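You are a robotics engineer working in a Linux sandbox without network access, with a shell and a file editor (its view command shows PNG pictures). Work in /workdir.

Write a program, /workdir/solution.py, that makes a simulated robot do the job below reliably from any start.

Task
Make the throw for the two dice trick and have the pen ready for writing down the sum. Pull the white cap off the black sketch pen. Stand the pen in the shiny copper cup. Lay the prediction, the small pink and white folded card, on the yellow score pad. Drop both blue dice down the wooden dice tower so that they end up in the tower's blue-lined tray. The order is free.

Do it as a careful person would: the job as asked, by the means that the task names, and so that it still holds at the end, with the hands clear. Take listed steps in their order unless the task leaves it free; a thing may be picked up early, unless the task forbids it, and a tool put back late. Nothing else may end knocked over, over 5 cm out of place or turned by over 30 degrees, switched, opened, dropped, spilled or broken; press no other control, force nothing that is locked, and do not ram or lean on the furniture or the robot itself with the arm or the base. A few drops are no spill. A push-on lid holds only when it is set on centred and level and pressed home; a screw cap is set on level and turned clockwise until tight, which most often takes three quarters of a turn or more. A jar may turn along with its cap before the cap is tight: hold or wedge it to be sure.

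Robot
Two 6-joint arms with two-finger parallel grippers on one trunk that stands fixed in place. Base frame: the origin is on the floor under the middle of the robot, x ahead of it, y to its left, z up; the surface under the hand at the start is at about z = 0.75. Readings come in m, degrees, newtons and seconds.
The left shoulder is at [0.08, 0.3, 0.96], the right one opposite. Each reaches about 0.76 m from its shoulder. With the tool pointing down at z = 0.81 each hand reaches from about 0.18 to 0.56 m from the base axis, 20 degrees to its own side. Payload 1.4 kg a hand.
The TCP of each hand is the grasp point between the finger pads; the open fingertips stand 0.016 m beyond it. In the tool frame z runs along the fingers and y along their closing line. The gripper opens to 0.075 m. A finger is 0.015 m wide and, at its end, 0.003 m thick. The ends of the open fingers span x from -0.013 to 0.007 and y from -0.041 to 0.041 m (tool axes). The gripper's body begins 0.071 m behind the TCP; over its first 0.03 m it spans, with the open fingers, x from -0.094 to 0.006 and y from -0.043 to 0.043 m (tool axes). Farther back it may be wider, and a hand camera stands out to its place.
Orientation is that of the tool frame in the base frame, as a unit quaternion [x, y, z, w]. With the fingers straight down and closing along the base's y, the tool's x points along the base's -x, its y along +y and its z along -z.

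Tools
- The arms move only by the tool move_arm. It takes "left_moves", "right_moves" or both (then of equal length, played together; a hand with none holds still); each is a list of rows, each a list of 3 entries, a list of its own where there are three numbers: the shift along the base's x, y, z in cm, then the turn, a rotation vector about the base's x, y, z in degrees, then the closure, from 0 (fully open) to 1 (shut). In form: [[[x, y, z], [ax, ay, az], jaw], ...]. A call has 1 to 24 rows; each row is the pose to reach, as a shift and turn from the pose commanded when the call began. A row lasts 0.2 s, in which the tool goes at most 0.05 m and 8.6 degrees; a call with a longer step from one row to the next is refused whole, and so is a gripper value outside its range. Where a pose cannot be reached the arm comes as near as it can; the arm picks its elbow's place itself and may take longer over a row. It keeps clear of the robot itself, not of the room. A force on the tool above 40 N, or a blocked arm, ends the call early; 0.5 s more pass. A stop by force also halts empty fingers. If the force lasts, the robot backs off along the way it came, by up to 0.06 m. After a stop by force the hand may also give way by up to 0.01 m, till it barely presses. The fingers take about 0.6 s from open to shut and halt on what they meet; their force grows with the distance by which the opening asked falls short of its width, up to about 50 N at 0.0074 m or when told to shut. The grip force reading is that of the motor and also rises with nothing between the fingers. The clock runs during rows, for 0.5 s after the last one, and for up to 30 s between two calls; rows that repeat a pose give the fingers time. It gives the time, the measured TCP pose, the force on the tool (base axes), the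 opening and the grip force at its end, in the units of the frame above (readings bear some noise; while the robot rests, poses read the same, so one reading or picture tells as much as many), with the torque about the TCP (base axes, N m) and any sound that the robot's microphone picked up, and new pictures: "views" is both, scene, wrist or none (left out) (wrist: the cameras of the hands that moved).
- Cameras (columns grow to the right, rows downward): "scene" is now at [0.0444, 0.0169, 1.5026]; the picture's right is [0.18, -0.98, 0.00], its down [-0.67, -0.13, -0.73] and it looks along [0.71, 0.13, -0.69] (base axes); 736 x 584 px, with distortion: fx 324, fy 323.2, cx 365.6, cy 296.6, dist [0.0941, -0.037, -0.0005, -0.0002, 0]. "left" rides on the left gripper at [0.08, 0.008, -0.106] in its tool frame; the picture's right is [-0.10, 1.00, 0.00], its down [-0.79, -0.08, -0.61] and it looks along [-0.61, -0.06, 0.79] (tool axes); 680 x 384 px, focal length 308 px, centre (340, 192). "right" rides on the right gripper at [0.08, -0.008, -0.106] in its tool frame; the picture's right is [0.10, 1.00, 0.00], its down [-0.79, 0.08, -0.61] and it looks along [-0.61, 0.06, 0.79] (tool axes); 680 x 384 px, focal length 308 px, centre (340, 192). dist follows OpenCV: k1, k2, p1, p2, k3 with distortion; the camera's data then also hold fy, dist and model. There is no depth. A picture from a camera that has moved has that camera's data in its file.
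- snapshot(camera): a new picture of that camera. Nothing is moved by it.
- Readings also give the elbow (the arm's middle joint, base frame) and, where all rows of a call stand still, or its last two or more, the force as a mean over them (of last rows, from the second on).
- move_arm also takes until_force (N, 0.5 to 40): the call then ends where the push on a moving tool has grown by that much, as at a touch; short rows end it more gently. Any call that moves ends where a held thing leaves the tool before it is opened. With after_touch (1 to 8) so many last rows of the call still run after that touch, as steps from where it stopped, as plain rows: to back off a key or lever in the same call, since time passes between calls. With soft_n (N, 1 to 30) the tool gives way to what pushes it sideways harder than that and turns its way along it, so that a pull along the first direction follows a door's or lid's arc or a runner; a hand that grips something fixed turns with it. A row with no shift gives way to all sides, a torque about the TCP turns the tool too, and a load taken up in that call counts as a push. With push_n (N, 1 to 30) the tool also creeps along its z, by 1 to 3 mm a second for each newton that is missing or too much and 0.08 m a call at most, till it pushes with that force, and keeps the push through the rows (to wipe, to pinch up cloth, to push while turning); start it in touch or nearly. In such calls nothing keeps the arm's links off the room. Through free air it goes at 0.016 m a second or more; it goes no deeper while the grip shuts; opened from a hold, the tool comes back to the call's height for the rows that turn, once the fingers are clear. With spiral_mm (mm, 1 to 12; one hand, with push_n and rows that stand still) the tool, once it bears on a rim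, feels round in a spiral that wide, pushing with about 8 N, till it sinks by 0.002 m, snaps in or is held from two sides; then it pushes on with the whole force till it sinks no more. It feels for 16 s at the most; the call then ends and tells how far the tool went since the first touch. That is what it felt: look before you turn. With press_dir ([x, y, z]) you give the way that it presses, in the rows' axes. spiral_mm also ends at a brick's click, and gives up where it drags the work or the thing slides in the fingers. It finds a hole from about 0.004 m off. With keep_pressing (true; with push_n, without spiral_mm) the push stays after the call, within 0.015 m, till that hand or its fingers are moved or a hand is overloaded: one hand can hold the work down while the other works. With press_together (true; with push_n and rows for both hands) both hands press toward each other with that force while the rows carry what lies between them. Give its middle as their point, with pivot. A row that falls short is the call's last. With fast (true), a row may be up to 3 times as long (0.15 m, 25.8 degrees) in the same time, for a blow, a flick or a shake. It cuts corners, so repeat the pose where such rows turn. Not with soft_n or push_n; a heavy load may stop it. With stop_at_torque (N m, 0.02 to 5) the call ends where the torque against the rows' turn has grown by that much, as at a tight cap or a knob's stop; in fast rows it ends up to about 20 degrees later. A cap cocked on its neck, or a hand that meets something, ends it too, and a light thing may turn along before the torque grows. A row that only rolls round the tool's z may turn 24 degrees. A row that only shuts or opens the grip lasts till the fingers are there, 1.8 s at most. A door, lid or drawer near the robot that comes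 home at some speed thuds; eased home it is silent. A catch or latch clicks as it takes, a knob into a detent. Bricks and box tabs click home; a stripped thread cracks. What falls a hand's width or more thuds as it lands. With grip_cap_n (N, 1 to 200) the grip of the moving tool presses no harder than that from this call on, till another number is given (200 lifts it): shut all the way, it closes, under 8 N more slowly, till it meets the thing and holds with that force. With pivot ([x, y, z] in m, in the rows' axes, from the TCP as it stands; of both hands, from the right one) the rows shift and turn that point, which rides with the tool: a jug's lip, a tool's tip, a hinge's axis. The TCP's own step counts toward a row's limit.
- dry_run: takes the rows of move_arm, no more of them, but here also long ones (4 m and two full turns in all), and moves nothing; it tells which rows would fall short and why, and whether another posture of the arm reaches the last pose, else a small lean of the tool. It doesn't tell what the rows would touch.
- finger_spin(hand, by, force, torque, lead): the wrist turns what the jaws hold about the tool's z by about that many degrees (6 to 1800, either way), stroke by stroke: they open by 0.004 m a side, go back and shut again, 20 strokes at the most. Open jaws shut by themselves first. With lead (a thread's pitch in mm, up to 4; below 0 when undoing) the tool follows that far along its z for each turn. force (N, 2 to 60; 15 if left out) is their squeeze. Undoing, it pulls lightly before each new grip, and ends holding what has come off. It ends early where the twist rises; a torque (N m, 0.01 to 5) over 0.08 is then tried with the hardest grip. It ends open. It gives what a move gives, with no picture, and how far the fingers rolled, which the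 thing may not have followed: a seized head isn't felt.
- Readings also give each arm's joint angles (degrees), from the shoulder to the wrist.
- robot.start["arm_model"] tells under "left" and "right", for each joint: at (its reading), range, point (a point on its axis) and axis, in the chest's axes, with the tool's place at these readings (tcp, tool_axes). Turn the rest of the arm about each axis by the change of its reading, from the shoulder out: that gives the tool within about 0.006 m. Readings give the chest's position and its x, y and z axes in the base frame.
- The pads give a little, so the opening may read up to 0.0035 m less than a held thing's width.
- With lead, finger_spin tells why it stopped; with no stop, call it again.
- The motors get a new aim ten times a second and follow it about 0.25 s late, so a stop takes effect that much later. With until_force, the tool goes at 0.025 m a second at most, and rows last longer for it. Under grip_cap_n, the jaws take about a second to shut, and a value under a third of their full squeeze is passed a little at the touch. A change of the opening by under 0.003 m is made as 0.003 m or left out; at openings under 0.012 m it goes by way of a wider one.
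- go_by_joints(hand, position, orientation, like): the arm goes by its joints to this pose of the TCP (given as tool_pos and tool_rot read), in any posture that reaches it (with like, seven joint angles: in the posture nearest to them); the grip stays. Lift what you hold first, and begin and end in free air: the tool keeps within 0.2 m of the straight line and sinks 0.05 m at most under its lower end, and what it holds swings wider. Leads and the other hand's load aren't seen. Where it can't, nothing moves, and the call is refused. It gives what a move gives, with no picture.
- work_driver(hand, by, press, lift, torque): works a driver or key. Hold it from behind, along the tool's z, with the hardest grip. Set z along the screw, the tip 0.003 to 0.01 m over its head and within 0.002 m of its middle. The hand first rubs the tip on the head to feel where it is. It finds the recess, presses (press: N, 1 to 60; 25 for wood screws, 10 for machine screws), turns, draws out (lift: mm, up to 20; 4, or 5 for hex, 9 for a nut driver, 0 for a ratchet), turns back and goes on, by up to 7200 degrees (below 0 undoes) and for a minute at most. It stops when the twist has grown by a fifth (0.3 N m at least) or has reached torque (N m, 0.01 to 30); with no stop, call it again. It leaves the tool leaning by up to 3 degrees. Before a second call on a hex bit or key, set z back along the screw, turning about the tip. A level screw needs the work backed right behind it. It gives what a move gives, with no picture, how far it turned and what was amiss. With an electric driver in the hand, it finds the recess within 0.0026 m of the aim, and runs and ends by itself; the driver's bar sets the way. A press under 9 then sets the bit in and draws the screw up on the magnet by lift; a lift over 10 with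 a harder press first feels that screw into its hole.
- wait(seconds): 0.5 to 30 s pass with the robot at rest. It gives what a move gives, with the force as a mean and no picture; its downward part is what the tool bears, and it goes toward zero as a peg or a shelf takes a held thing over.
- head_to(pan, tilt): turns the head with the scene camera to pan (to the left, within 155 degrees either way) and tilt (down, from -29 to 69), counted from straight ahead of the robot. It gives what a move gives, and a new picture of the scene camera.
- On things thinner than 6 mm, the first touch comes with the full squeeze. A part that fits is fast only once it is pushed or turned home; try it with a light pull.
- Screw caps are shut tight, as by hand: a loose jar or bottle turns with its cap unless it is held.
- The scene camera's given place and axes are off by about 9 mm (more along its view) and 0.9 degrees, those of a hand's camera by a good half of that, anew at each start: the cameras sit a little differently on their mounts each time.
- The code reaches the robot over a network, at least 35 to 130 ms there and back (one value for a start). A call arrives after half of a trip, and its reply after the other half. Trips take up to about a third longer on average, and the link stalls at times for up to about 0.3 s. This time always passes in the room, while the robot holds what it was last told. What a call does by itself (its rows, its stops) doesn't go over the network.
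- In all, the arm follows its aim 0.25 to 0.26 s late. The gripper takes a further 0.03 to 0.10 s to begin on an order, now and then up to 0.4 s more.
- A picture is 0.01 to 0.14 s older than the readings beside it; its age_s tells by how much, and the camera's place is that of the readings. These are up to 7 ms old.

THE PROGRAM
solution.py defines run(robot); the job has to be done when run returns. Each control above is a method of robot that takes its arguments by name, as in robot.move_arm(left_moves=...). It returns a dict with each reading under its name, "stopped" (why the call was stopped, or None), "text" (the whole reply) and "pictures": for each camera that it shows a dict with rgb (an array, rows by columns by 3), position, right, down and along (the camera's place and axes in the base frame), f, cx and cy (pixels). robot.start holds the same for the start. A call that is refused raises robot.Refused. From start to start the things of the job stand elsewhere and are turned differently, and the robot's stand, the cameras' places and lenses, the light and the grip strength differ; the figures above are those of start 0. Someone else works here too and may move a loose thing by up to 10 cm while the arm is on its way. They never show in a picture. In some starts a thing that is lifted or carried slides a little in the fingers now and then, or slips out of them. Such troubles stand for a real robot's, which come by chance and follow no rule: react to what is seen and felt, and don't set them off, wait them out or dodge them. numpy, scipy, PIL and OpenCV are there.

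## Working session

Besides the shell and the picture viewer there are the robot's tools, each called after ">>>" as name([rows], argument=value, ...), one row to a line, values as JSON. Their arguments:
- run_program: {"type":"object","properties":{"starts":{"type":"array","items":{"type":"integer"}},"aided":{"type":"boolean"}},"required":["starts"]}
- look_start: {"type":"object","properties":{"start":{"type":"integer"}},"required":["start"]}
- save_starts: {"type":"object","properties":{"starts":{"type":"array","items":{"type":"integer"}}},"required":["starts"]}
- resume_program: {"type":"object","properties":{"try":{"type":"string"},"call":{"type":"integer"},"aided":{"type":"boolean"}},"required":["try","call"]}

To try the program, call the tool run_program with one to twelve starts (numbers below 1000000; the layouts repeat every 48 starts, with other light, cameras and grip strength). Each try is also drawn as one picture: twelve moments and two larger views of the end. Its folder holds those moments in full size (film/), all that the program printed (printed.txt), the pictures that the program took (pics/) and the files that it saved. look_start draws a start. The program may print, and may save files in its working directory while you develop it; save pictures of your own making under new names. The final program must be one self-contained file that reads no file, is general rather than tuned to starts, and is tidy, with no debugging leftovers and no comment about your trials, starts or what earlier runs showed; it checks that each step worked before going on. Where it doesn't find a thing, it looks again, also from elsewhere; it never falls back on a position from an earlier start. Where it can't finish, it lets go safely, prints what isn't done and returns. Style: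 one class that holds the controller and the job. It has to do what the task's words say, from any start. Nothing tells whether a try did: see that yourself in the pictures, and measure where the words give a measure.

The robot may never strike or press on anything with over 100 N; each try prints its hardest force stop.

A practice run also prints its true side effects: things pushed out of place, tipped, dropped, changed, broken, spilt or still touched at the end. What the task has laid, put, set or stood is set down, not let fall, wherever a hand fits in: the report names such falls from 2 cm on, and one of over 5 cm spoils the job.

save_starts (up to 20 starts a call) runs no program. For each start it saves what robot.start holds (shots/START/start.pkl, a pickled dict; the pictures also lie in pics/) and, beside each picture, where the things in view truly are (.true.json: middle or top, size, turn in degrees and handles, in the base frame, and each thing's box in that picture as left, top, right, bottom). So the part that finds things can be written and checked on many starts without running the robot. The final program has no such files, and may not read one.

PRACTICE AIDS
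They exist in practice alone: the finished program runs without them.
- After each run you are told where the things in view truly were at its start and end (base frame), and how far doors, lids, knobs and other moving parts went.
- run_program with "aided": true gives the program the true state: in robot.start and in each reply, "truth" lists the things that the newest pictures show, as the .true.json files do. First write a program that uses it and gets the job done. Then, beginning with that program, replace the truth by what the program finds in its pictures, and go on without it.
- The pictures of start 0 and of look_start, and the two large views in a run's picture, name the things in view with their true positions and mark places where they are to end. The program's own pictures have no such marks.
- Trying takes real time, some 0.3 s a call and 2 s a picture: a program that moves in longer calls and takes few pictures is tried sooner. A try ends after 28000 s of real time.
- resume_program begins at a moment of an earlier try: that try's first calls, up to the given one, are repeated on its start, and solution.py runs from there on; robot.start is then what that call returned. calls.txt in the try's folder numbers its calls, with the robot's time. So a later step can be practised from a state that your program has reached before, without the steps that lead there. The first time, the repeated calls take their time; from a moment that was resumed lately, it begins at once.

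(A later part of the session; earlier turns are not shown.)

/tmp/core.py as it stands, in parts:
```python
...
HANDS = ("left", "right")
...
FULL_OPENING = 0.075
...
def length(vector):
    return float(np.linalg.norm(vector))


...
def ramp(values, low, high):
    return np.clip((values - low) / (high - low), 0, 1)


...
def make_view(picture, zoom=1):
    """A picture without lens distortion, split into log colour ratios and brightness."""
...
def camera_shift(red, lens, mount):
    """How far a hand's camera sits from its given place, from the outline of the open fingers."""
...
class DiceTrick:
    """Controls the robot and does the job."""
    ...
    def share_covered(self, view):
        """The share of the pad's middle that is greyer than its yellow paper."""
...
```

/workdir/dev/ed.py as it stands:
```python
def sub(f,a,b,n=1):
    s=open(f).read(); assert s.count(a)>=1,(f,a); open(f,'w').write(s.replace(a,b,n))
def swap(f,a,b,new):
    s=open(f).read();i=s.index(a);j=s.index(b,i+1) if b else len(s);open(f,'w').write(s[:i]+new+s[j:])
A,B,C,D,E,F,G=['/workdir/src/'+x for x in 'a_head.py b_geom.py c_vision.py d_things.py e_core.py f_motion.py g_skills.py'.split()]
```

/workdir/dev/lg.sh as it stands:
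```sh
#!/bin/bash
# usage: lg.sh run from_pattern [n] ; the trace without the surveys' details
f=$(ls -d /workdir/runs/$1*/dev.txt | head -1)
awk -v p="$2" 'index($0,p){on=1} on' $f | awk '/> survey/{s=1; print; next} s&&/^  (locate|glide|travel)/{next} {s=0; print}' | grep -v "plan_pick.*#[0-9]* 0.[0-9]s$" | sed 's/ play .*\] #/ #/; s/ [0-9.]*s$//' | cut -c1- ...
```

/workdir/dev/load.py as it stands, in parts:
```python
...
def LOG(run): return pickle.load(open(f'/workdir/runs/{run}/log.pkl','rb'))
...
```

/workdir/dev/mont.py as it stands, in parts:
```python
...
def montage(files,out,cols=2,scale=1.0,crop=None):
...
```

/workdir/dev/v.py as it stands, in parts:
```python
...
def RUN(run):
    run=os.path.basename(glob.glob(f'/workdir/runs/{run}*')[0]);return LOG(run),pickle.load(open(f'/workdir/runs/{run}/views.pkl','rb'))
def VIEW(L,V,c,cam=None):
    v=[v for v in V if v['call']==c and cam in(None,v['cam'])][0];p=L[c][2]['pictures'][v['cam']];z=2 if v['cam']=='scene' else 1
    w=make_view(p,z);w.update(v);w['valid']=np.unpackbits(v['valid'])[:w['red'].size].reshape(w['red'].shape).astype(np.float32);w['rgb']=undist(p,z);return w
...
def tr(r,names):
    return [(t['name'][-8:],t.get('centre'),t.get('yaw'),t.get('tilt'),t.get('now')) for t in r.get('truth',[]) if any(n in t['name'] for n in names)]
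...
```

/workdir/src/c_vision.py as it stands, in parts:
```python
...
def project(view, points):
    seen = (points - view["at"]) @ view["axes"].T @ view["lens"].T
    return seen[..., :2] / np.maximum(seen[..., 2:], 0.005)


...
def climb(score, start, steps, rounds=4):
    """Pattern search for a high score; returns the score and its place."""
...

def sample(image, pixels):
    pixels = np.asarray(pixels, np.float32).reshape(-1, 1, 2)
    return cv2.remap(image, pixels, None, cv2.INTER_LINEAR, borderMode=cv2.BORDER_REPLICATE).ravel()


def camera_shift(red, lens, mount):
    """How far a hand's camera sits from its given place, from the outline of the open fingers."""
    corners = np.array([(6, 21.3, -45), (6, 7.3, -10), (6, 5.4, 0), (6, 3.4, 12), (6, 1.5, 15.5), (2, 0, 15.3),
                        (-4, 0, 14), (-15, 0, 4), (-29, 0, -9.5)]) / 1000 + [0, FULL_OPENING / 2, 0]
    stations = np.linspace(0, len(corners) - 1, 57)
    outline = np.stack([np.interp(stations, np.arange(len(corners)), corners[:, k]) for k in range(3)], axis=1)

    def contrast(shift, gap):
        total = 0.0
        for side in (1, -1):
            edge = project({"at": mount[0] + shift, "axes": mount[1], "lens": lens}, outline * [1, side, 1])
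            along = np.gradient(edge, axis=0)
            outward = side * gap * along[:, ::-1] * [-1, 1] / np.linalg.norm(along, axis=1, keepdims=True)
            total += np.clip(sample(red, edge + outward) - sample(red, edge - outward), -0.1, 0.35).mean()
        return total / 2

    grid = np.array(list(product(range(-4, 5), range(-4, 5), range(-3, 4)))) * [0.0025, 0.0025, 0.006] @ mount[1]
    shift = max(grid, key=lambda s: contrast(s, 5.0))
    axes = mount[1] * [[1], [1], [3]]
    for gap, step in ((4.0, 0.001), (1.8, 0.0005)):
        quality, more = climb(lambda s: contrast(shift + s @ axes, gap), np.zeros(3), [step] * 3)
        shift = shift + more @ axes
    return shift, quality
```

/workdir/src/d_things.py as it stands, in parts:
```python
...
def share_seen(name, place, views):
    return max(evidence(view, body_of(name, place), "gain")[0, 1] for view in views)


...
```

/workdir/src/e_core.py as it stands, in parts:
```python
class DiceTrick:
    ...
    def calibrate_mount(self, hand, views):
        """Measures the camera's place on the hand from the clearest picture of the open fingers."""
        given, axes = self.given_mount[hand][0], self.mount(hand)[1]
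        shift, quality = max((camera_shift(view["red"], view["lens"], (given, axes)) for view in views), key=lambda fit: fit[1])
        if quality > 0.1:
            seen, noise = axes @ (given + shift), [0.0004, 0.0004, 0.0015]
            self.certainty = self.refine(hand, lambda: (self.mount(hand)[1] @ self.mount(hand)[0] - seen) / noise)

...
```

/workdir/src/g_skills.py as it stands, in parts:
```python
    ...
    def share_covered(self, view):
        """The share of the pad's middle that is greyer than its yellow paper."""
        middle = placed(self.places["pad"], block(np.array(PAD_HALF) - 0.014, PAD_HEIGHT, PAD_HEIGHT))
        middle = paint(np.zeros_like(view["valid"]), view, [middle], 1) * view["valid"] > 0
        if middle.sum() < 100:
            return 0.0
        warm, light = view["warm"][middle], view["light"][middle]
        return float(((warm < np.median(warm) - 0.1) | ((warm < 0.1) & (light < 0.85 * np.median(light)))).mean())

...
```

View /workdir/view/a.png

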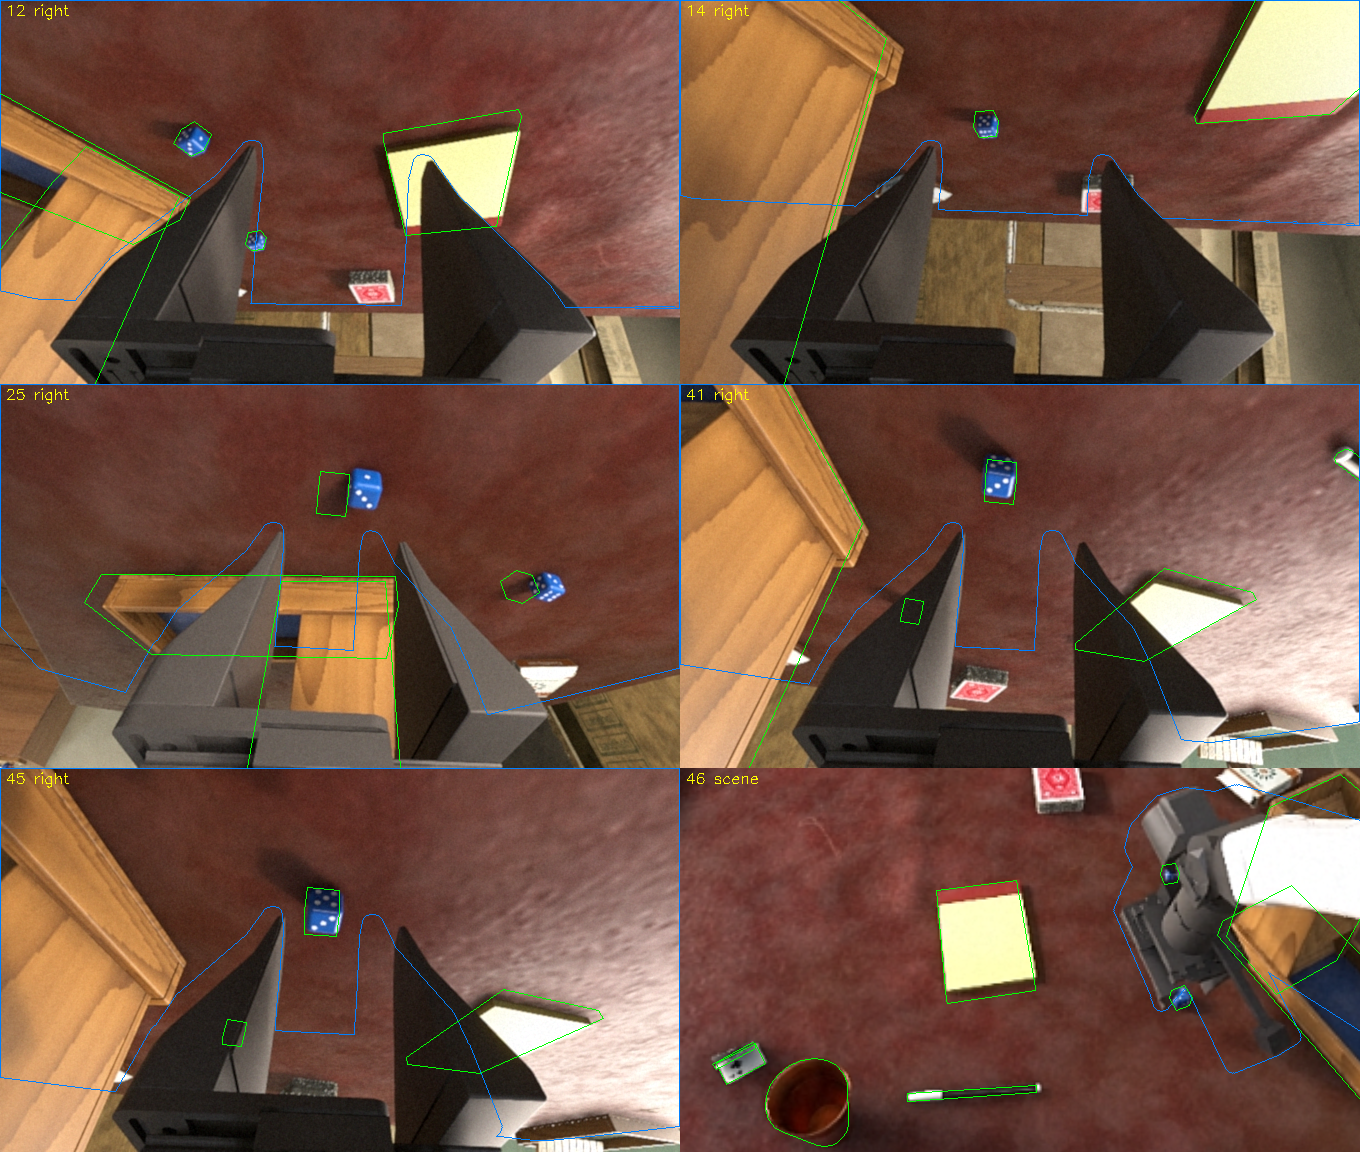

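```bash
cd /workdir; cat > /tmp/col.py <<'EOF'
exec(open('/workdir/dev/v.py').read().split("if __name__")[0])
import glob
out={}
for run in sorted(glob.glob('/workdir/runs/01[3-9]*')):
    name=os.path.basename(run)
    try: L=LOG(name)
    except Exception as e: continue
    r0=L[0][2]
    for h in HANDS:
        pic=r0['pictures'][h];axes=Rotation.from_quat(r0[h+'_tool_rot']).as_matrix()
        mount=((np.array(pic['position'])-r0[h+'_tool_pos'])@axes,np.array([pic['right'],pic['down'],pic['along']])@axes)
        P=[(i,r['pictures'][h],r[h+'_width']) for i,(n,k,r) in enumerate(L) if h in (r.get('pictures') or {}) and r.get(h+'_width',0)>0.074][:3]
        out[name,h]=(mount,P)
pickle.dump(out,open('/workdir/dev/fing.pkl','wb'))
for (name,h),(mount,P) in out.items():
    s=''
    for i,p,w in P:
        v=make_view(p);sh,q=camera_shift(v['red'],v['lens'],mount);s+=f" #{i} {(mount[1]@sh*1e3).round(1).tolist()} q{q:.2f}"
    print(name,h[0],s)
EOF
python3 /tmp/col.py
```

```text
013_start0 l  #0 [-5.5, 2.3, -5.3] q0.34 #7 [-5.7, 1.8, -4.9] q0.26 #9 [-5.5, 2.1, -4.7] q0.34
013_start0 r  #0 [-1.8, 1.3, 2.8] q0.24 #31 [-2.0, 0.8, 3.2] q0.20 #33 [-1.8, 0.2, 2.3] q0.13
013_start11 l  #0 [-2.1, 5.8, -18.9] q0.30 #7 [-2.1, 6.6, -19.3] q0.26 #9 [-2.1, 6.7, -19.9] q0.32
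013_start11 r  #0 [-4.3, -0.5, 3.4] q0.22 #32 [-7.6, -1.4, 18.6] q0.08 #34 [-4.2, -0.6, 4.1] q0.24
013_start12 l  #0 [4.2, -4.3, 2.1] q0.31 #7 [4.0, -4.1, 2.2] q0.26 #10 [4.0, -4.1, 1.9] q0.32
013_start12 r  #0 [3.6, -0.8, 21.0] q0.14
013_start13 l  #0 [-7.8, -3.1, 2.4] q0.31 #7 [-7.3, -1.5, -0.7] q0.17 #9 [-7.8, -2.4, 2.3] q0.31
013_start13 r  #0 [-0.9, 3.9, 7.1] q0.26 #20 [-4.7, 3.4, 22.7] q0.06 #22 [0.3, 4.9, 1.3] q0.15
013_start4 l  #0 [-1.9, -3.9, 9.2] q0.30 #7 [-2.0, -3.4, 8.6] q0.26 #9 [-1.8, -3.7, 8.4] q0.30
013_start4 r  #0 [0.1, 0.3, 0.4] q0.25
013_start5 l  #0 [1.1, 1.1, 7.7] q0.32 #7 [1.1, 0.9, 7.9] q0.22 #9 [1.1, 1.2, 7.3] q0.30
013_start5 r  #0 [0.1, 4.8, -8.4] q0.19 #31 [6.6, 9.6, -36.4] q0.15 #33 [-0.1, 4.8, -8.1] q0.27
013_start7 l  #0 [3.2, 0.8, -0.2] q0.28 #7 [3.2, 0.7, 2.1] q0.20 #9 [3.3, 0.7, -0.4] q0.31
013_start7 r  #0 [2.2, 0.4, 3.4] q0.25 #31 [3.4, 0.7, 0.6] q0.09 #33 [2.4, -0.6, 3.8] q0.20
013_start9 l  #0 [2.3, 0.8, -2.4] q0.31 #7 [2.1, 1.1, -2.4] q0.28 #9 [2.3, 0.9, -2.8] q0.30
013_start9 r  #0 [-0.9, 4.9, 6.2] q0.20 #41 [-1.5, 4.9, 6.9] q0.10 #43 [5.8, 9.6, -22.1] q0.09
014_start3 l  #0 [-0.6, 2.1, -2.2] q0.31 #6 [-0.8, 1.9, -2.1] q0.30 #8 [-0.7, 1.7, -1.9] q0.25
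014_start3 r  #0 [2.6, -8.1, -1.7] q0.17 #12 [1.1, -7.9, 2.6] q0.26 #14 [4.1, -8.0, -8.1] q0.12
015_start3 l  #0 [-0.6, 2.1, -2.2] q0.31 #6 [-0.8, 2.0, -2.2] q0.30 #8 [-0.7, 1.8, -1.9] q0.25
015_start3 r  #0 [2.6, -8.1, -1.7] q0.17 #12 [1.1, -8.0, 3.0] q0.26 #14 [4.2, -8.0, -8.6] q0.12
016_start1 l  #0 [1.9, -2.3, 2.6] q0.29 #6 [1.9, -1.6, 3.0] q0.23 #8 [2.0, -2.3, 2.4] q0.24
016_start1 r  #0 [4.0, 7.6, -1.5] q0.28 #12 [4.1, 7.9, -2.3] q0.30 #14 [3.6, 7.2, -2.8] q0.23
016_start4 l  #0 [-1.9, -3.9, 9.2] q0.30 #6 [-2.0, -3.5, 8.6] q0.27 #8 [-1.9, -3.4, 8.1] q0.29
016_start4 r  #0 [0.1, 0.3, 0.4] q0.25 #12 [0.1, 0.4, -0.4] q0.27 #14 [0.1, -1.3, 0.7] q0.10
017_start0 l  #0 [-5.5, 2.3, -5.3] q0.34 #6 [-5.7, 1.9, -5.1] q0.28 #8 [-5.8, 1.3, -4.9] q0.15
017_start0 r  #0 [-1.8, 1.3, 2.8] q0.24 #11 [-1.4, 2.4, 0.4] q0.26 #13 [-1.8, 0.2, 3.2] q0.13
017_start13 l  #0 [-7.8, -3.1, 2.4] q0.31 #7 [-7.5, -2.1, 2.1] q0.20 #9 [-7.9, -3.3, 2.1] q0.17
017_start13 r  #0 [-0.9, 3.9, 7.1] q0.26 #13 [0.1, 3.7, 5.2] q0.14 #15 [4.6, 7.2, -13.9] q0.16
017_start18 l  #0 [-1.5, -5.9, 5.3] q0.31 #6 [-1.4, -6.1, 5.6] q0.26 #8 [-1.4, -6.1, 5.1] q0.30
017_start18 r  #0 [7.1, 1.9, -0.2] q0.20 #11 [7.1, 1.9, -0.8] q0.28 #13 [6.8, 0.4, 1.9] q0.13
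017_start52 l  #0 [1.8, -2.2, 5.4] q0.30 #6 [2.1, -1.6, 4.9] q0.30 #8 [2.0, -1.6, 4.5] q0.30
017_start52 r  #0 [-0.8, -2.4, -4.9] q0.23 #12 [-1.0, -2.8, -4.9] q0.26 #14 [-4.3, -4.8, 9.2] q0.10
018_start0 l  #0 [-5.5, 2.3, -5.3] q0.34 #6 [-5.6, 2.1, -5.4] q0.27 #8 [-6.1, 1.9, -4.3] q0.15
018_start0 r  #0 [-1.8, 1.3, 2.8] q0.24 #11 [-1.7, 1.9, 1.7] q0.26 #13 [-1.8, 0.1, 3.6] q0.13
018_start13 l  #0 [-7.8, -3.1, 2.4] q0.31 #6 [-7.9, -2.3, 1.9] q0.25 #8 [-7.9, -3.4, 2.1] q0.19
018_start13 r  #0 [-0.9, 3.9, 7.1] q0.26 #11 [-0.9, 3.9, 7.1] q0.29 #13 [-1.1, 3.2, 7.5] q0.17
018_start18 l  #0 [-1.5, -5.9, 5.3] q0.31 #6 [-1.5, -6.0, 5.3] q0.29 #8 [-1.7, -6.3, 4.7] q0.21
018_start18 r  #0 [7.1, 1.9, -0.2] q0.20 #11 [7.0, 2.1, -0.6] q0.28 #13 [7.1, 1.7, -1.1] q0.19
018_start52 l  #0 [1.8, -2.2, 5.4] q0.30 #6 [1.9, -1.7, 5.1] q0.28 #8 [2.0, -1.6, 4.5] q0.29
018_start52 r  #0 [-0.8, -2.4, -4.9] q0.23 #12 [-0.9, -2.8, -4.7] q0.26 #14 [-0.3, -3.9, -6.0] q0.10
019_start11 l  #0 [-2.1, 5.8, -18.9] q0.30 #6 [-2.1, 6.5, -19.1] q0.31 #8 [-2.2, 5.8, -19.7] q0.27
019_start11 r  #0 [-4.3, -0.5, 3.4] q0.22 #12 [-4.2, -0.4, 2.3] q0.30 #14 [-4.2, -0.9, 3.0] q0.22
019_start12 l  #0 [4.2, -4.3, 2.1] q0.31 #6 [4.0, -4.1, 1.7] q0.30 #8 [4.0, -4.0, 1.5] q0.21
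019_start12 r  #0 [3.6, -0.8, 21.0] q0.14 #12 [10.4, 6.7, -29.8] q0.17 #14 [-0.1, 0.6, 7.5] q0.13
019_start16 l  #0 [-0.7, 0.6, 11.1] q0.31 #6 [-0.9, 0.8, 10.7] q0.29 #8 [-0.8, 0.6, 10.7] q0.30
019_start16 r  #0 [4.9, -1.2, -1.1] q0.24 #12 [4.7, -1.7, -0.8] q0.21 #14 [4.5, -1.6, -0.4] q0.15
019_start2 l  #0 [-3.4, -0.6, 4.3] q0.32 #6 [-3.5, -0.6, 3.9] q0.30 #8 [-3.6, -1.1, 4.7] q0.24
019_start2 r  #0 [7.3, 7.1, 9.6] q0.27 #12 [7.1, 7.7, 8.1] q0.23 #14 [7.1, 7.4, 8.1] q0.18
019_start3 l  #0 [-0.6, 2.1, -2.2] q0.31 #6 [-0.9, 2.2, -3.0] q0.30 #8 [-0.7, 1.7, -1.9] q0.25
019_start3 r  #0 [2.6, -8.1, -1.7] q0.17 #12 [1.1, -7.9, 3.0] q0.26 #14 [4.1, -8.1, -7.9] q0.13
019_start53 l  #0 [2.1, 2.3, 2.4] q0.31 #6 [1.9, 2.2, 1.9] q0.27 #8 [1.8, 1.5, 2.8] q0.20
019_start53 r  #0 [4.2, 0.6, 1.3] q0.19 #11 [4.4, 0.8, 0.9] q0.28 #13 [3.9, 0.9, -1.5] q0.16
019_start57 l  #0 [-1.9, 6.3, -2.4] q0.30 #6 [-2.1, 6.8, -3.2] q0.24 #8 [-2.1, 6.9, -3.2] q0.31
019_start57 r  #0 [4.7, -8.2, 8.1] q0.21 #12 [4.9, -7.9, 6.6] q0.23 #14 [4.9, -8.1, 6.6] q0.13
019_start7 l  #0 [3.2, 0.8, -0.2] q0.28 #6 [3.2, 1.5, -0.4] q0.25 #8 [3.9, 1.6, 0.7] q0.19
019_start7 r  #0 [2.2, 0.4, 3.4] q0.25 #11 [2.2, -0.6, 3.9] q0.15 #13 [-1.4, -2.1, 14.8] q0.09
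```

```bash
cd /workdir; cat > /tmp/show.py <<'EOF'
exec(open('/workdir/dev/v.py').read().split("if __name__")[0])
D=pickle.load(open('/workdir/dev/fing.pkl','rb'))
ims=[]
for key in [('019_start12','right'),('019_start7','right'),('019_start3','right')]:
    mount,P=D[key]
    for i,p,w in P:
        im=np.ascontiguousarray(np.uint8(255*(p['rgb']/255.)**0.6)[110:,30:650,::-1]);ims.append(cv2.resize(im,None,fx=.72,fy=.72,interpolation=cv2.INTER_AREA))
    if key[0]=='019_start12':
      for i,p,w in P:
        v=make_view(p);im=cv2.cvtColor(np.uint8(255*ramp(v['red'],-.1,.9))[110:,30:650],cv2.COLOR_GRAY2BGR);ims.append(cv2.resize(im,None,fx=.72,fy=.72,interpolation=cv2.INTER_AREA))
montage(ims,'view/a.png',3)
EOF
python3 /tmp/show.py
```

```text
(no output)
```

View /workdir/view/a.png

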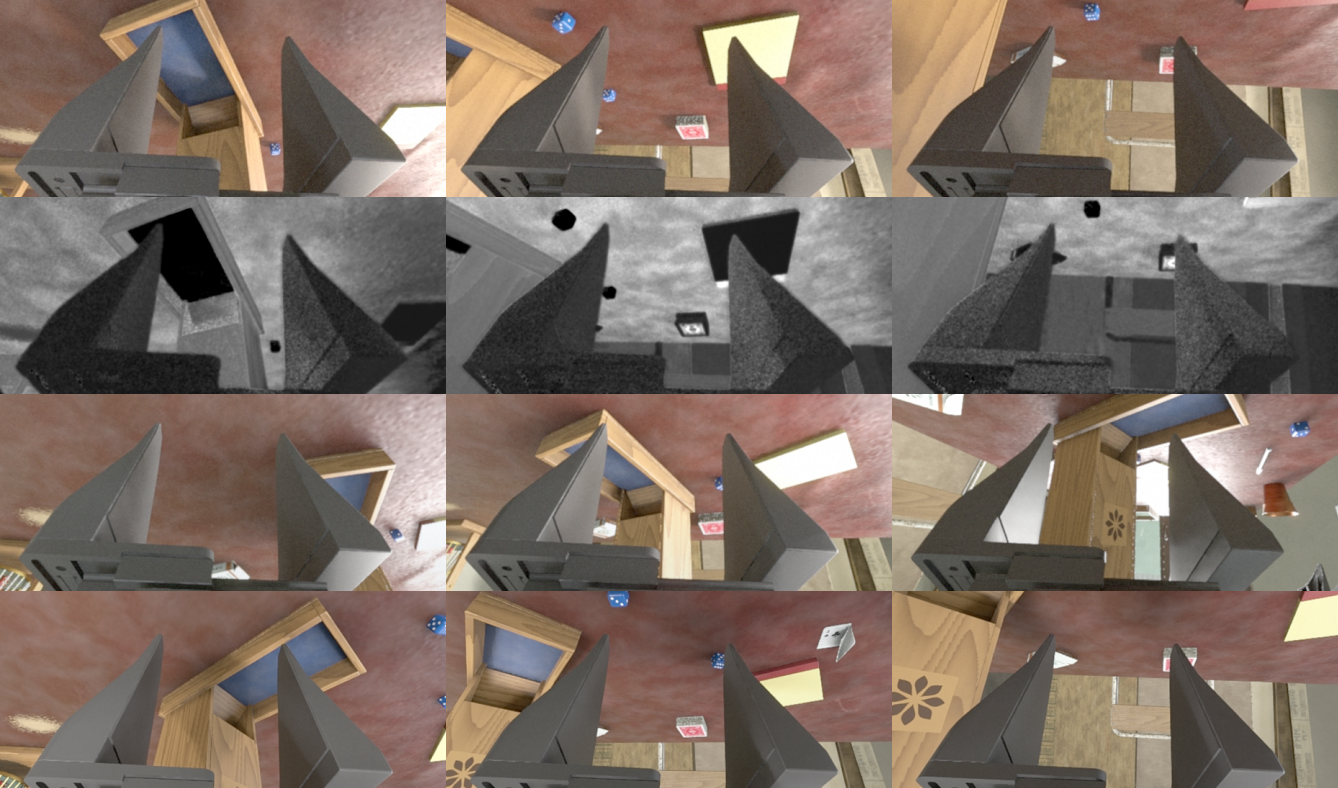

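```bash
cd /workdir; cat > /tmp/e.py <<'EOF'
exec(open('/workdir/dev/ed.py').read())
swap(C,"def sample(image","",'''def sample(image, pixels):
    pixels = np.asarray(pixels, np.float32).reshape(-1, 1, 2)
    return cv2.remap(image, pixels, None, cv2.INTER_LINEAR, borderMode=cv2.BORDER_REPLICATE)[:, 0]


def camera_shift(views, mount):
    """How far a hand's camera sits from its given place, from the outline of the open fingers, and how clear that is."""
    corners = np.array([(6, 21.3, -45), (6, 7.3, -10), (6, 5.4, 0), (6, 3.4, 12), (6, 1.5, 15.5), (2, 0, 15.3),
                        (-4, 0, 14), (-15, 0, 4), (-29, 0, -9.5)]) / 1000 + [0, FULL_OPENING / 2, 0]
    stations = np.linspace(0, len(corners) - 1, 57)
    outline = np.stack([np.interp(stations, np.arange(len(corners)), corners[:, k]) for k in range(3)], axis=1)
    images = [np.dstack([view["red"], view["warm"], 0.3 * np.log(view["light"])]) for view in views]

    def contrast(shift, gap):
        steps = []
        for side in (1, -1):
            edge = project({"at": mount[0] + shift, "axes": mount[1], "lens": views[0]["lens"]}, outline * [1, side, 1])
            along = np.gradient(edge, axis=0)
            outward = gap * along[:, ::-1] * [-1, 1] / np.linalg.norm(along, axis=1, keepdims=True)
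            steps += [sample(image, edge + outward) - sample(image, edge - outward) for image in images]
        return np.tanh(np.linalg.norm(steps, axis=-1) / 0.35).mean()

    grid = np.array(list(product(range(-5, 6), range(-5, 6), range(-4, 5)))) * [0.0025, 0.0025, 0.006] @ mount[1]
    shift = max(grid, key=lambda s: contrast(s, 5.0))
    axes = mount[1] * [[1], [1], [3]]
    for gap, step in ((4.0, 0.001), (1.8, 0.0005)):
        quality, more = climb(lambda s: contrast(shift + s @ axes, gap), np.zeros(3), [step] * 3)
        shift = shift + more @ axes
    return shift, quality
''')
EOF
cp src/c_vision.py /tmp/c_old.py; python3 /tmp/e.py; grep -n "sample(" src/*.py; cat > /tmp/t.py <<'EOF'
exec(open('/workdir/dev/v.py').read().split("if __name__")[0])
D=pickle.load(open('/workdir/dev/fing.pkl','rb'));seen=set()
for (name,h),(mount,P) in sorted(D.items(),reverse=True):
    if (name[4:],h) in seen or len(P)<3: continue
    seen.add((name[4:],h))
    V=[make_view(p) for i,p,w in P];sh,q=camera_shift(V,mount);s=f"{(mount[1]@sh*1e3).round(1).tolist()} q{q:.2f} |"
    for v in V:
        s1,q=camera_shift([v],mount);s+=f" {(mount[1]@(s1-sh)*1e3).round(1).tolist()} q{q:.2f}"
    print(name,h[0],s)
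EOF
time python3 /tmp/t.py
```

```text
src/c_vision.py:164:def sample(image, pixels):
src/c_vision.py:183:            steps += [sample(image, edge + outward) - sample(image, edge - outward) for image in images]
019_start7 r [2.2, -0.0, 3.8] q0.67 | [0.0, 0.4, -0.6] q0.67 [-0.0, -0.4, 0.6] q0.69 [-0.1, -0.1, -0.2] q0.68
019_start7 l [3.2, 0.8, 0.7] q0.69 | [0.1, -0.3, -0.4] q0.76 [-0.1, 0.4, -0.4] q0.67 [0.1, -0.1, 0.4] q0.66
019_start57 r [4.9, -8.2, 7.3] q0.66 | [0.0, -0.1, 0.4] q0.70 [-0.0, 0.1, -0.2] q0.69 [-0.1, -0.0, -0.0] q0.60
019_start57 l [-2.1, 6.6, -2.8] q0.74 | [0.0, -0.1, 0.0] q0.74 [-0.0, 0.3, -0.4] q0.73 [-0.0, 0.3, -0.4] q0.74
019_start53 r [4.2, 0.7, 0.9] q0.72 | [-0.1, -0.1, 0.4] q0.74 [0.0, 0.3, -0.6] q0.72 [-0.1, -0.3, 0.4] q0.70
019_start53 l [1.9, 2.1, 2.6] q0.67 | [0.1, 0.3, -0.2] q0.73 [-0.1, 0.1, -0.4] q0.70 [-0.1, -0.6, 0.6] q0.59
019_start3 r [1.0, -8.3, 3.6] q0.71 | [0.0, -0.0, 0.2] q0.75 [0.1, 0.3, -0.6] q0.73 [-0.0, -0.2, 0.0] q0.67
019_start3 l [-0.7, 2.1, -2.4] q0.77 | [0.0, 0.2, -0.4] q0.79 [-0.1, 0.0, 0.0] q0.76 [-0.0, -0.1, 0.2] q0.76
019_start2 r [7.3, 7.3, 8.8] q0.66 | [-0.0, -0.1, 0.8] q0.68 [-0.1, 0.4, -0.9] q0.72 [-0.1, -0.2, 0.2] q0.59
019_start2 l [-3.4, -0.8, 4.5] q0.72 | [0.1, 0.2, -0.0] q0.79 [-0.1, 0.2, -0.2] q0.72 [-0.1, -0.4, 0.4] q0.67
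019_start16 r [4.9, -1.8, -0.4] q0.66 | [0.0, 0.3, 0.2] q0.68 [-0.1, 0.1, -0.2] q0.71 [-0.0, -0.1, -0.0] q0.61
019_start16 l [-0.8, 0.6, 11.1] q0.73 | [0.1, -0.2, 0.2] q0.77 [-0.1, 0.3, -0.4] q0.71 [0.1, 0.1, -0.2] q0.72
019_start12 r [0.1, 0.7, 8.1] q0.70 | [-0.1, 0.1, 0.2] q0.69 [-0.1, 0.0, -0.2] q0.79 [-0.1, -0.1, 0.2] q0.64
019_start12 l [4.1, -4.2, 1.9] q0.75 | [-0.0, -0.2, 0.2] q0.78 [-0.1, 0.2, 0.0] q0.77 [-0.0, -0.1, -0.0] q0.69
019_start11 r [-4.1, -0.4, 3.6] q0.77 | [-0.0, -0.1, 0.2] q0.72 [0.0, 0.1, -0.2] q0.86 [-0.0, -0.2, 0.4] q0.73
019_start11 l [-2.1, 6.1, -19.5] q0.76 | [0.1, -0.3, 0.4] q0.73 [0.0, 0.4, -0.0] q0.79 [-0.0, -0.4, 0.4] q0.76
018_start52 r [-0.8, -2.9, -4.3] q0.68 | [-0.0, 0.3, -0.2] q0.68 [-0.1, 0.0, -0.2] q0.72 [0.1, -0.6, 0.8] q0.68
018_start52 l [1.9, -1.7, 5.1] q0.75 | [-0.1, -0.3, 0.2] q0.76 [-0.0, 0.2, -0.4] q0.73 [0.1, 0.1, -0.2] q0.75
018_start18 r [6.9, 1.8, -0.2] q0.71 | [-0.0, -0.1, 0.8] q0.71 [0.1, 0.1, -0.2] q0.74 [-0.0, -0.1, -0.0] q0.70
018_start18 l [-1.4, -6.1, 5.6] q0.75 | [0.2, 0.1, 0.2] q0.85 [-0.0, -0.0, 0.2] q0.72 [-0.1, -0.1, -0.2] q0.69
018_start13 r [-0.9, 4.0, 6.9] q0.72 | [0.0, 0.0, 0.2] q0.67 [0.1, 0.1, -0.4] q0.77 [-0.0, -0.0, -0.0] q0.71
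018_start13 l [-7.8, -2.9, 2.3] q0.70 | [0.0, -0.2, 0.0] q0.75 [0.0, 0.4, -0.4] q0.71 [0.1, -0.1, -0.2] q0.67
018_start0 r [-1.9, 1.2, 2.8] q0.70 | [0.0, 0.0, 0.4] q0.67 [0.1, 0.4, -0.9] q0.75 [0.0, -0.2, 0.2] q0.67
018_start0 l [-5.6, 1.9, -5.1] q0.75 | [0.1, 0.4, -0.4] q0.84 [-0.0, 0.2, -0.2] q0.68 [-0.1, -0.3, 0.2] q0.73
016_start4 r [0.1, 0.2, 0.2] q0.71 | [0.0, 0.0, 0.6] q0.68 [-0.0, 0.1, -0.4] q0.70 [-0.1, -0.1, -0.2] q0.78
016_start4 l [-1.9, -3.5, 8.6] q0.72 | [-0.0, -0.1, 0.2] q0.76 [-0.1, 0.0, 0.0] q0.66 [0.1, 0.2, -0.6] q0.73
016_start1 r [4.0, 7.7, -1.7] q0.75 | [-0.0, -0.1, 0.0] q0.71 [-0.1, 0.1, -0.0] q0.77 [-0.0, -0.1, 0.0] q0.78
016_start1 l [2.0, -2.1, 2.8] q0.73 | [-0.0, -0.1, -0.2] q0.74 [0.0, 0.4, 0.2] q0.76 [-0.1, -0.1, -0.4] q0.70
013_start9 r [-0.8, 4.4, 6.6] q0.65 | [-0.1, 0.3, -0.2] q0.65 [0.0, -0.1, 0.0] q0.62 [-0.1, -0.1, 0.2] q0.71
013_start9 l [2.1, 0.9, -2.4] q0.74 | [0.1, -0.1, -0.2] q0.76 [-0.1, 0.3, -0.0] q0.74 [0.1, -0.1, -0.2] q0.73
013_start5 r [0.0, 4.8, -8.4] q0.69 | [-0.0, -0.0, 0.4] q0.72 [0.1, -0.1, -0.2] q0.66 [-0.1, 0.2, -0.0] q0.69
013_start5 l [1.1, 1.1, 7.7] q0.73 | [0.1, 0.1, -0.2] q0.75 [0.1, -0.4, 0.6] q0.70 [-0.0, -0.0, -0.0] q0.74
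real	0m33.170s
user	0m33.032s
sys	0m0.269s
```

```bash
cd /workdir; cat > /tmp/e.py <<'EOF'
exec(open('/workdir/dev/ed.py').read())
swap(E,"        \"\"\"Measures the camera's place on the hand","            seen, noise = axes",'''        """Measures the camera's place on the hand from pictures of the open fingers."""
        given, axes = self.given_mount[hand][0], self.mount(hand)[1]
        shift, quality = camera_shift(views, (given, axes))
        if quality > 0.45:
''')
EOF
python3 /tmp/e.py; dev/lg.sh 019_start7 "> lay_card" 75
```

```text
 > lay_card  #72
  > need pad card #72
  > inspect card #72
   travel left [485, 363, 890]h10t0 ->  err [-1.3, 1.4, -0.4] F [-7.3, 0.1, -1.2] #72
   hand_view left True -> view73 #73
   locate card [view73,view74]  -> True [512, 375, 750]h49 q=0.84 #74
  > pick_up card [14] left [-4, 0, 23]h0t30 #75
   grip left 0.048 -> 0.0478  #75
   travel left [510, 372, 823]h49t30 ->  err [-1.4, 0.8, -2.7] F [4.3, 0.5, -1.2] #76
   hand_view left True -> view77 #77
   locate card [view77,view78] [0] -> False [512, 375, 750]h49 q=0.00 #78
TROUBLE the card is not where it was seen #78
 > clear_up  #79
 > survey  #80
 count_dice view81 -> 2  #81
 > lay_card  #82
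  > need pad card #82
  > inspect card #82
   travel left [440, 448, 890]h-4t0 ->  err [-1.7, -0.3, 0.0] F [-0.3, -0.2, 1.3] #82
   hand_view left True -> view83 #83
   locate card [view83,view84]  -> True [471, 453, 750]h38 q=0.80 #84
  > shift card [14]   #85
   > pick_up card [14] left [-2, 0, 24]h0t15 #85
    grip left 0.048 -> 0.0478  #85
    travel left [470, 452, 824]h38t15 ->  err [0.6, -1.8, -1.4] F [4.6, 0.6, -0.2] #86
    hand_view left True -> view87 #87
    locate card [view87,view88] [0] -> True [471, 454, 750]h38 q=0.91 #88
    glide left [470, 453, 814]h38t15 ->  err [-0.5, -1.7, -0.4] F [-2.5, -1.1, 1.8] #89
    glide left [470, 453, 789]h38t15 ->  err [-0.1, 0.3, 0.5] F [0.4, -1.6, 1.5] #90
    hand_view left False -> view91 #91
    locate card [view91,view92] [0] -> True [471, 454, 750]h38 q=0.89 #92
    > close_on left card [470, 453, 774]h38t15 #93
     glide left [470, 453, 774]h38t15 0.25 ->  err [-1.8, 0.7, -2.3] F [-5.3, -2.4, 1.6] #93
     grip left 0 -> 0.0103  #94
    glide left [470, 453, 824]h38t15 ->  err [-0.8, -0.0, -3.0] F [0.6, 0.3, -1.9] #95
   > set_down left [12] #96
    travel left [400, 2, 825]h-90t15 ->  err [-0.3, 1.1, 0.1] F [-5.1, 4.1, 0.1] #96
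    hand_view left True -> view97 #97
    glide left [400, 2, 790]h-90t15 ->  err [-0.2, 1.7, -0.0] F [-0.7, 1.5, 2.0] #98
    > release left [400, 2, 775]h-90t15 #99
     glide left [400, 2, 775]h-90t15 0.25 ->  err [-0.7, 1.0, -0.2] F [-1.8, 0.5, 1.4] #99
     grip left 0.048 -> 0.0485  #100
     glide left [400, 2, 825]h-90t15 ->  err [-1.8, -0.1, -3.3] F [0.2, 0.3, -2.8] #101
 > survey  #102
 count_dice view104 -> 2  #104
 > lay_card  #105
  > need pad card #105
  > inspect card #105
   travel left [377, 15, 889]h-41t0 ->  err [0.6, 0.8, 0.3] F [-3.5, 3.2, -0.1] #105
   hand_view left True -> view106 #106
   locate card [view106,view107]  -> True [406, 3, 750]h-94 q=0.87 #107
  > pick_up card [14] left [-4, 0, 23]h0t30 #108
   grip left 0.048 -> 0.0485  #108
   travel left [407, 7, 823]h-94t30 ->  err [-1.5, 0.7, -2.7] F [4.0, -2.1, 0.0] #109
   hand_view left True -> view110 #110
   locate card [view110,view111] [0] -> True [407, 2, 750]h-95 q=0.85 #111
   glide left [407, 6, 813]h-95t30 ->  err [-0.9, 0.3, 0.8] F [-3.1, 0.7, 0.6] #112
   glide left [407, 6, 788]h-95t30 ->  err [-0.8, 0.2, 0.6] F [-1.1, 0.2, 2.1] #113
   hand_view left False -> view114 #114
   locate card [view114,view115] [0] -> True [406, 2, 750]h-95 q=0.83 #115
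   > close_on left card [407, 6, 773]h-95t30 #116
    glide left [407, 6, 773]h-95t30 0.25 ->  err [-2.1, 0.9, -2.2] F [-4.9, 2.9, 2.0] #116
    grip left 0 -> 0.0089  #117
   glide left [407, 6, 823]h-95t30 ->  err [-0.2, 1.2, -3.8] F [0.5, -0.6, -2.0] #118
  > bring_to left pad  #119
   travel left [615, 211, 833]h-45t30 ->  err [-1.1, 0.5, -0.3] F [-4.0, 0.0, 0.7] #119
   hand_view left True -> view120 #120
   locate pad [view120,view121] [0] -> True [612, 207, 750]h34 q=0.85 #121
   glide left [609, 210, 833]h-45t30 ->  err [0.3, 0.1, -1.4] F [8.4, -1.1, -2.2] #124
   glide left [609, 210, 795]h-45t30 ->  err [0.1, -0.3, 0.9] F [-5.8, 0.8, 0.5] #126
   hand_view left False -> view127 #127
   locate pad [view127,view128] [0] -> True [614, 204, 750]h34 q=0.85 #128
  > release left [609, 210, 783]h-45t30 #129
   glide left [609, 210, 783]h-45t30 0.25 ->  err [-1.4, 0.1, -1.3] F [0.4, 0.3, 1.1] #129
   grip left 0.048 -> 0.0475  #130
```

```bash
cd /workdir; dev/lg.sh 019_start7 "release left .609" 200 | head -0; awk '/> release left \[609/{on=1} on' runs/019_start7/dev.txt | grep -v "plan_pick\|locate \(tower\|cup\|pen\|first\|second\)" | sed 's/ play .*\] #/ #/; s/ [0-9.]*s$//' | cut -c1-130 | head -40; python3 - <<'EOF'
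exec(open('/workdir/dev/v.py').read().split("if __name__")[0])
L,V=RUN('019_start7')
for c in (106,114,120,127,133,134,135,136,137,138,139):
    if tr(L[c][2],['folded card','pad']): print(c,L[c][2].get('left_width'),tr(L[c][2],['folded card','pad']))
print([(v['call'],v['cam']) for v in V if 118<v['call']<145])
EOF
```

```text
  > release left [609, 210, 783]h-45t30 #129
   glide left [609, 210, 783]h-45t30 0.25 ->  err [-1.4, 0.1, -1.3] F [0.4, 0.3, 1.1] #129
   grip left 0.048 -> 0.0475  #130
   glide left [609, 210, 833]h-45t30 ->  err [-1.2, -0.7, -4.4] F [-0.6, 0.5, -2.8] #131
 > survey  #132
  locate pad [view133] -> True [618, 208, 750]h33 q=0.87 #133
  locate card [view133] -> False - #133
 count_dice view133 -> 2  #133
 share_covered view133 -> 0  #133
 travel left [554, 209, 875]h-9t15 ->  err [0.8, 2.2, 0.6] F [-5.3, 0.7, -0.5] #134
 hand_view left True -> view135 #135
 locate pad [view135] -> True [615, 206, 750]h34 q=0.95 #135
 share_covered view135 -> 0.02592  #135
 > lay_card  #136
  > need pad card #136
   travel left [483, 361, 890]h9t0 ->  err [-2.3, -1.6, -4.2] F [3.0, -0.5, -1.0] #136
   hand_view left True -> view137 #137
   locate card [view137] -> False - #137
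   travel left [366, 341, 934]h9t0 ->  err [-0.7, 0.2, -1.1] F [4.2, 0.3, 0.3] #138
   hand_view left True -> view139 #139
   locate card [view139] -> False - #139
   travel left [560, 340, 913]h6t15 ->  err [-1.0, 1.2, 0.2] F [-5.1, -0.5, -0.6] #140
   hand_view left True -> view141 #141
   locate card [view141] -> False - #141
   travel left [543, 134, 881]h-18t30 ->  err [-1.1, 1.6, -3.1] F [7.0, -1.6, 0.2] #142
   hand_view left True -> view143 #143
   locate card [view143] -> False - #143
   travel left [389, 107, 879]h-29t0 ->  err [-3.2, 2.1, -2.5] F [1.1, -0.3, -0.6] #144
   hand_view left True -> view145 #145
   locate card [view145] -> False - #145
   travel right [389, -165, 882]h21t0 ->  err [2.2, -0.0, 1.5] F [-2.5, -2.2, 0.5] #147
   hand_view right True -> view148 #148
   locate card [view148] -> False - #148
   travel right [523, -124, 883]h-12t30 ->  err [0.5, 0.0, 0.3] F [-3.0, -1.0, -0.6] #149
   hand_view right True -> view150 #150
   locate card [view150] -> False - #150
   travel right [542, -387, 883]h-11t30 ->  err [-1.5, 0.9, -2.1] F [5.7, -0.5, 0.5] #151
   hand_view right True -> view152 #152
   locate card [view152] -> False - #152
   travel right [393, -404, 882]h-18t0 ->  err [0.5, 1.6, -1.4] F [4.0, -0.4, 0.3] #153
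106 0.0485 [('ded card', [0.403, -0.001, 0.75], -95.0, 0, None), ('core pad', [0.617, 0.191, 0.754], -147.0, 0, None), ('ard leaf', [0.395, 0.0, 0.764], None, None, 0.6)]
114 0.0485 [('ded card', [0.403, -0.001, 0.75], -95.0, 0, None), ('ard leaf', [0.395, 0.0, 0.764], None, None, 0.6)]
120 0.0086 [('ded card', [0.626, 0.208, 0.817], -48.0, 14, None), ('core pad', [0.617, 0.191, 0.754], -147.0, 0, None), ('ard leaf', [0.616, 0.2, 0.829], None, None, 10.7)]
127 0.0086 [('ded card', [0.62, 0.21, 0.778], -48.0, 14, None), ('core pad', [0.617, 0.191, 0.754], -147.0, 0, None), ('ard leaf', [0.61, 0.201, 0.79], None, None, 10.7)]
133 None [('ded card', [0.617, 0.207, 0.758], -50.0, 0, None), ('core pad', [0.617, 0.191, 0.754], -147.0, 0, None)]
134 0.0475 [('ded card', [0.617, 0.207, 0.758], -50.0, 0, None), ('core pad', [0.617, 0.191, 0.754], -147.0, 0, None), ('ard leaf', [0.612, 0.203, 0.772], None, None, 0.9)]
135 0.0475 [('ded card', [0.617, 0.207, 0.758], -50.0, 0, None), ('core pad', [0.617, 0.191, 0.754], -147.0, 0, None), ('ard leaf', [0.612, 0.203, 0.772], None, None, 0.9)]
136 0.0475 [('ded card', [0.617, 0.207, 0.758], -50.0, 0, None), ('core pad', [0.617, 0.191, 0.754], -147.0, 0, None), ('ard leaf', [0.612, 0.203, 0.772], None, None, 0.9)]
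137 0.0475 [('ded card', [0.617, 0.207, 0.758], -50.0, 0, None), ('core pad', [0.617, 0.191, 0.754], -147.0, 0, None), ('ard leaf', [0.612, 0.203, 0.772], None, None, 0.9)]
138 0.0475 [('ded card', [0.617, 0.207, 0.758], -50.0, 0, None), ('core pad', [0.617, 0.191, 0.754], -147.0, 0, None), ('ard leaf', [0.612, 0.203, 0.772], None, None, 0.9)]
139 0.0475 [('core pad', [0.617, 0.191, 0.754], -147.0, 0, None), ('ard leaf', [0.612, 0.203, 0.772], None, None, 0.9)]
[(120, 'left'), (121, 'scene'), (127, 'left'), (128, 'scene'), (133, 'scene'), (135, 'left'), (137, 'left'), (139, 'left'), (141, 'left'), (143, 'left')]
```

```bash
cd /workdir; python3 dev/v.py 019_start7 133:-:pad:3 135:-:pad:1.5
```

```text
(no output)
```

View /workdir/view/a.png

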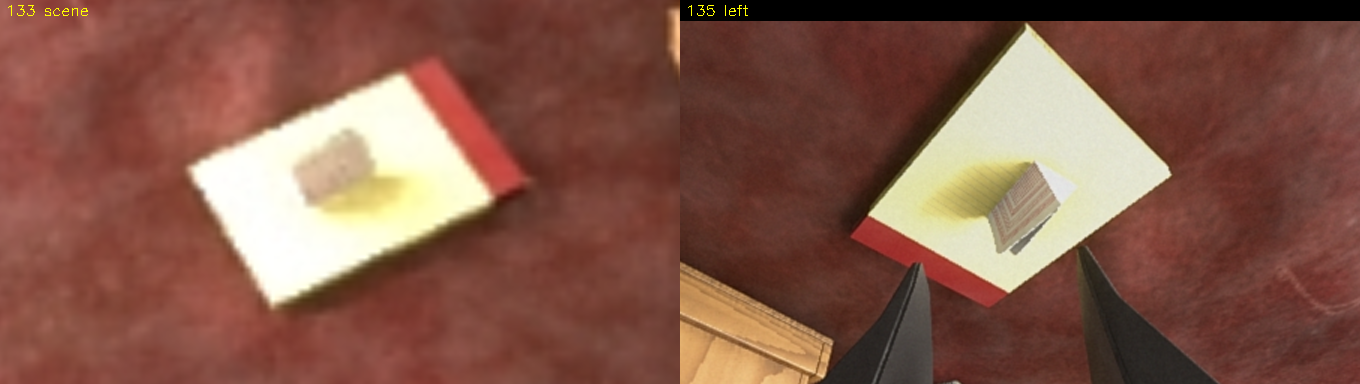

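```bash
cd /workdir; cat > /tmp/e.py <<'EOF'
exec(open('/workdir/dev/ed.py').read())
sub(G,'''        warm, light = view["warm"][middle], view["light"][middle]
        return float(((warm < np.median(warm) - 0.1) | ((warm < 0.1) & (light < 0.85 * np.median(light)))).mean())''',
'''        yellow, light = (view["warm"] - view["red"])[middle], view["light"][middle]
        return float(((yellow < np.median(yellow) - 0.1) | ((yellow < 0.1) & (light < 0.88 * np.median(light)))).mean())''')
sub(G,"The share of the pad's middle that is greyer than its yellow paper.","The share of the pad's middle that doesn't have the yellow of its paper.")
EOF
python3 /tmp/e.py; cat > dev/t_pad.py <<'EOF'
exec(open('/workdir/dev/v.py').read().split("if __name__")[0])
import types
for run in sys.argv[1:]:
    L,V=RUN(run);R={}
    laid=[i for i,(n,k,r) in enumerate(L) if any(t['name'].endswith('folded card') and abs(t['centre'][2]-.758)<.002 for t in r.get('truth',[]))]
    laid=laid[0] if laid else 1e9
    for v in V:
        if 'pad' not in v['places'] or v['held']: continue
        parked=all(p[0][0]<.3 for p in v['poses'].values())
        if v['cam']=='scene' and not parked: continue
        if v['cam']!='scene' and length(v['at']-v['places']['pad'][0])>.36: continue
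        w=VIEW(L,V,v['call'],v['cam'])
        if share_seen('pad',v['places']['pad'],[w])<.9: continue
        R.setdefault((v['cam']=='scene',v['call']>=laid),[]).append(round(DiceTrick.share_covered(types.SimpleNamespace(places=v['places']),w),2))
    for v in V:
        if v['cam']=='scene' and not v['places'] and v['call']>12:
            nx=[u for u in V if u['call']>v['call'] and 'pad' in u['places']]
            if nx: R.setdefault((True,v['call']>=laid),[]).append(round(DiceTrick.share_covered(types.SimpleNamespace(places=nx[0]['places']),VIEW(L,V,v['call'])),2))
    print(run,*[f"{'head' if a else 'hand'} {'ON' if b else 'off'} {min(x)}-{max(x)}|" for (a,b),x in sorted(R.items())])
EOF
python3 dev/t_pad.py $(ls runs | grep "^01[789]")
```

```text
017_start0 head off 0.0-0.0|
017_start13 hand off 0.0-0.0| head off 0.02-0.02|
017_start18 head off 0.01-0.01|
017_start52 head off 0.01-0.01|
018_start0 hand ON 0.22-0.27| head off 0.0-0.01| head ON 0.0-0.27|
018_start13 hand off 0.0-0.0| hand ON 0.25-0.25| head off 0.0-0.01| head ON 0.15-0.15|
018_start18 hand off 0.0-0.0| hand ON 0.18-0.24| head off 0.0-0.02| head ON 0.0-0.23|
018_start52 hand off 0.0-0.0| hand ON 0.21-0.21| head off 0.0-0.02| head ON 0.1-0.11|
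019_start11 hand off 0.0-0.0| hand ON 0.24-0.24| head off 0.0-0.0| head ON 0.19-0.19|
019_start12 hand off 0.0-0.0| hand ON 0.18-0.34| head off 0.0-0.0| head ON 0.17-0.18|
019_start16 hand off 0.0-0.0| hand ON 0.18-0.18| head off 0.0-0.01| head ON 0.21-0.22|
019_start2 hand off 0.3-0.3| hand ON 0.19-0.19| head off 0.0-0.0| head ON 0.21-0.21|
019_start3 hand off 0.0-0.01| hand ON 0.26-0.26| head off 0.0-0.01| head ON 0.0-0.2|
019_start53 hand off 0.03-0.03| hand ON 0.18-0.18| head off 0.0-0.03| head ON 0.17-0.18|
019_start57 hand off 0.15-0.25| hand ON 0.22-0.22| head off 0.0-0.0| head ON 0.23-0.25|
019_start7 hand ON 0.14-0.17| head off 0.0-0.0| head ON 0.12-0.13|
```

```bash
cd /workdir; grep -n "locate card.*True\|TROUBLE" runs/019_start7/dev.txt | awk -F'#' '$2+0>130' | cut -c1-130
```

```text
252:   locate card [view154] -> True [875, -172, 750]h-23 q=0.68 #154 0.4s
269:TROUBLE no hand can take the card #154
314:TROUBLE the card is nowhere to be seen #178
359:TROUBLE the card is nowhere to be seen #202
```

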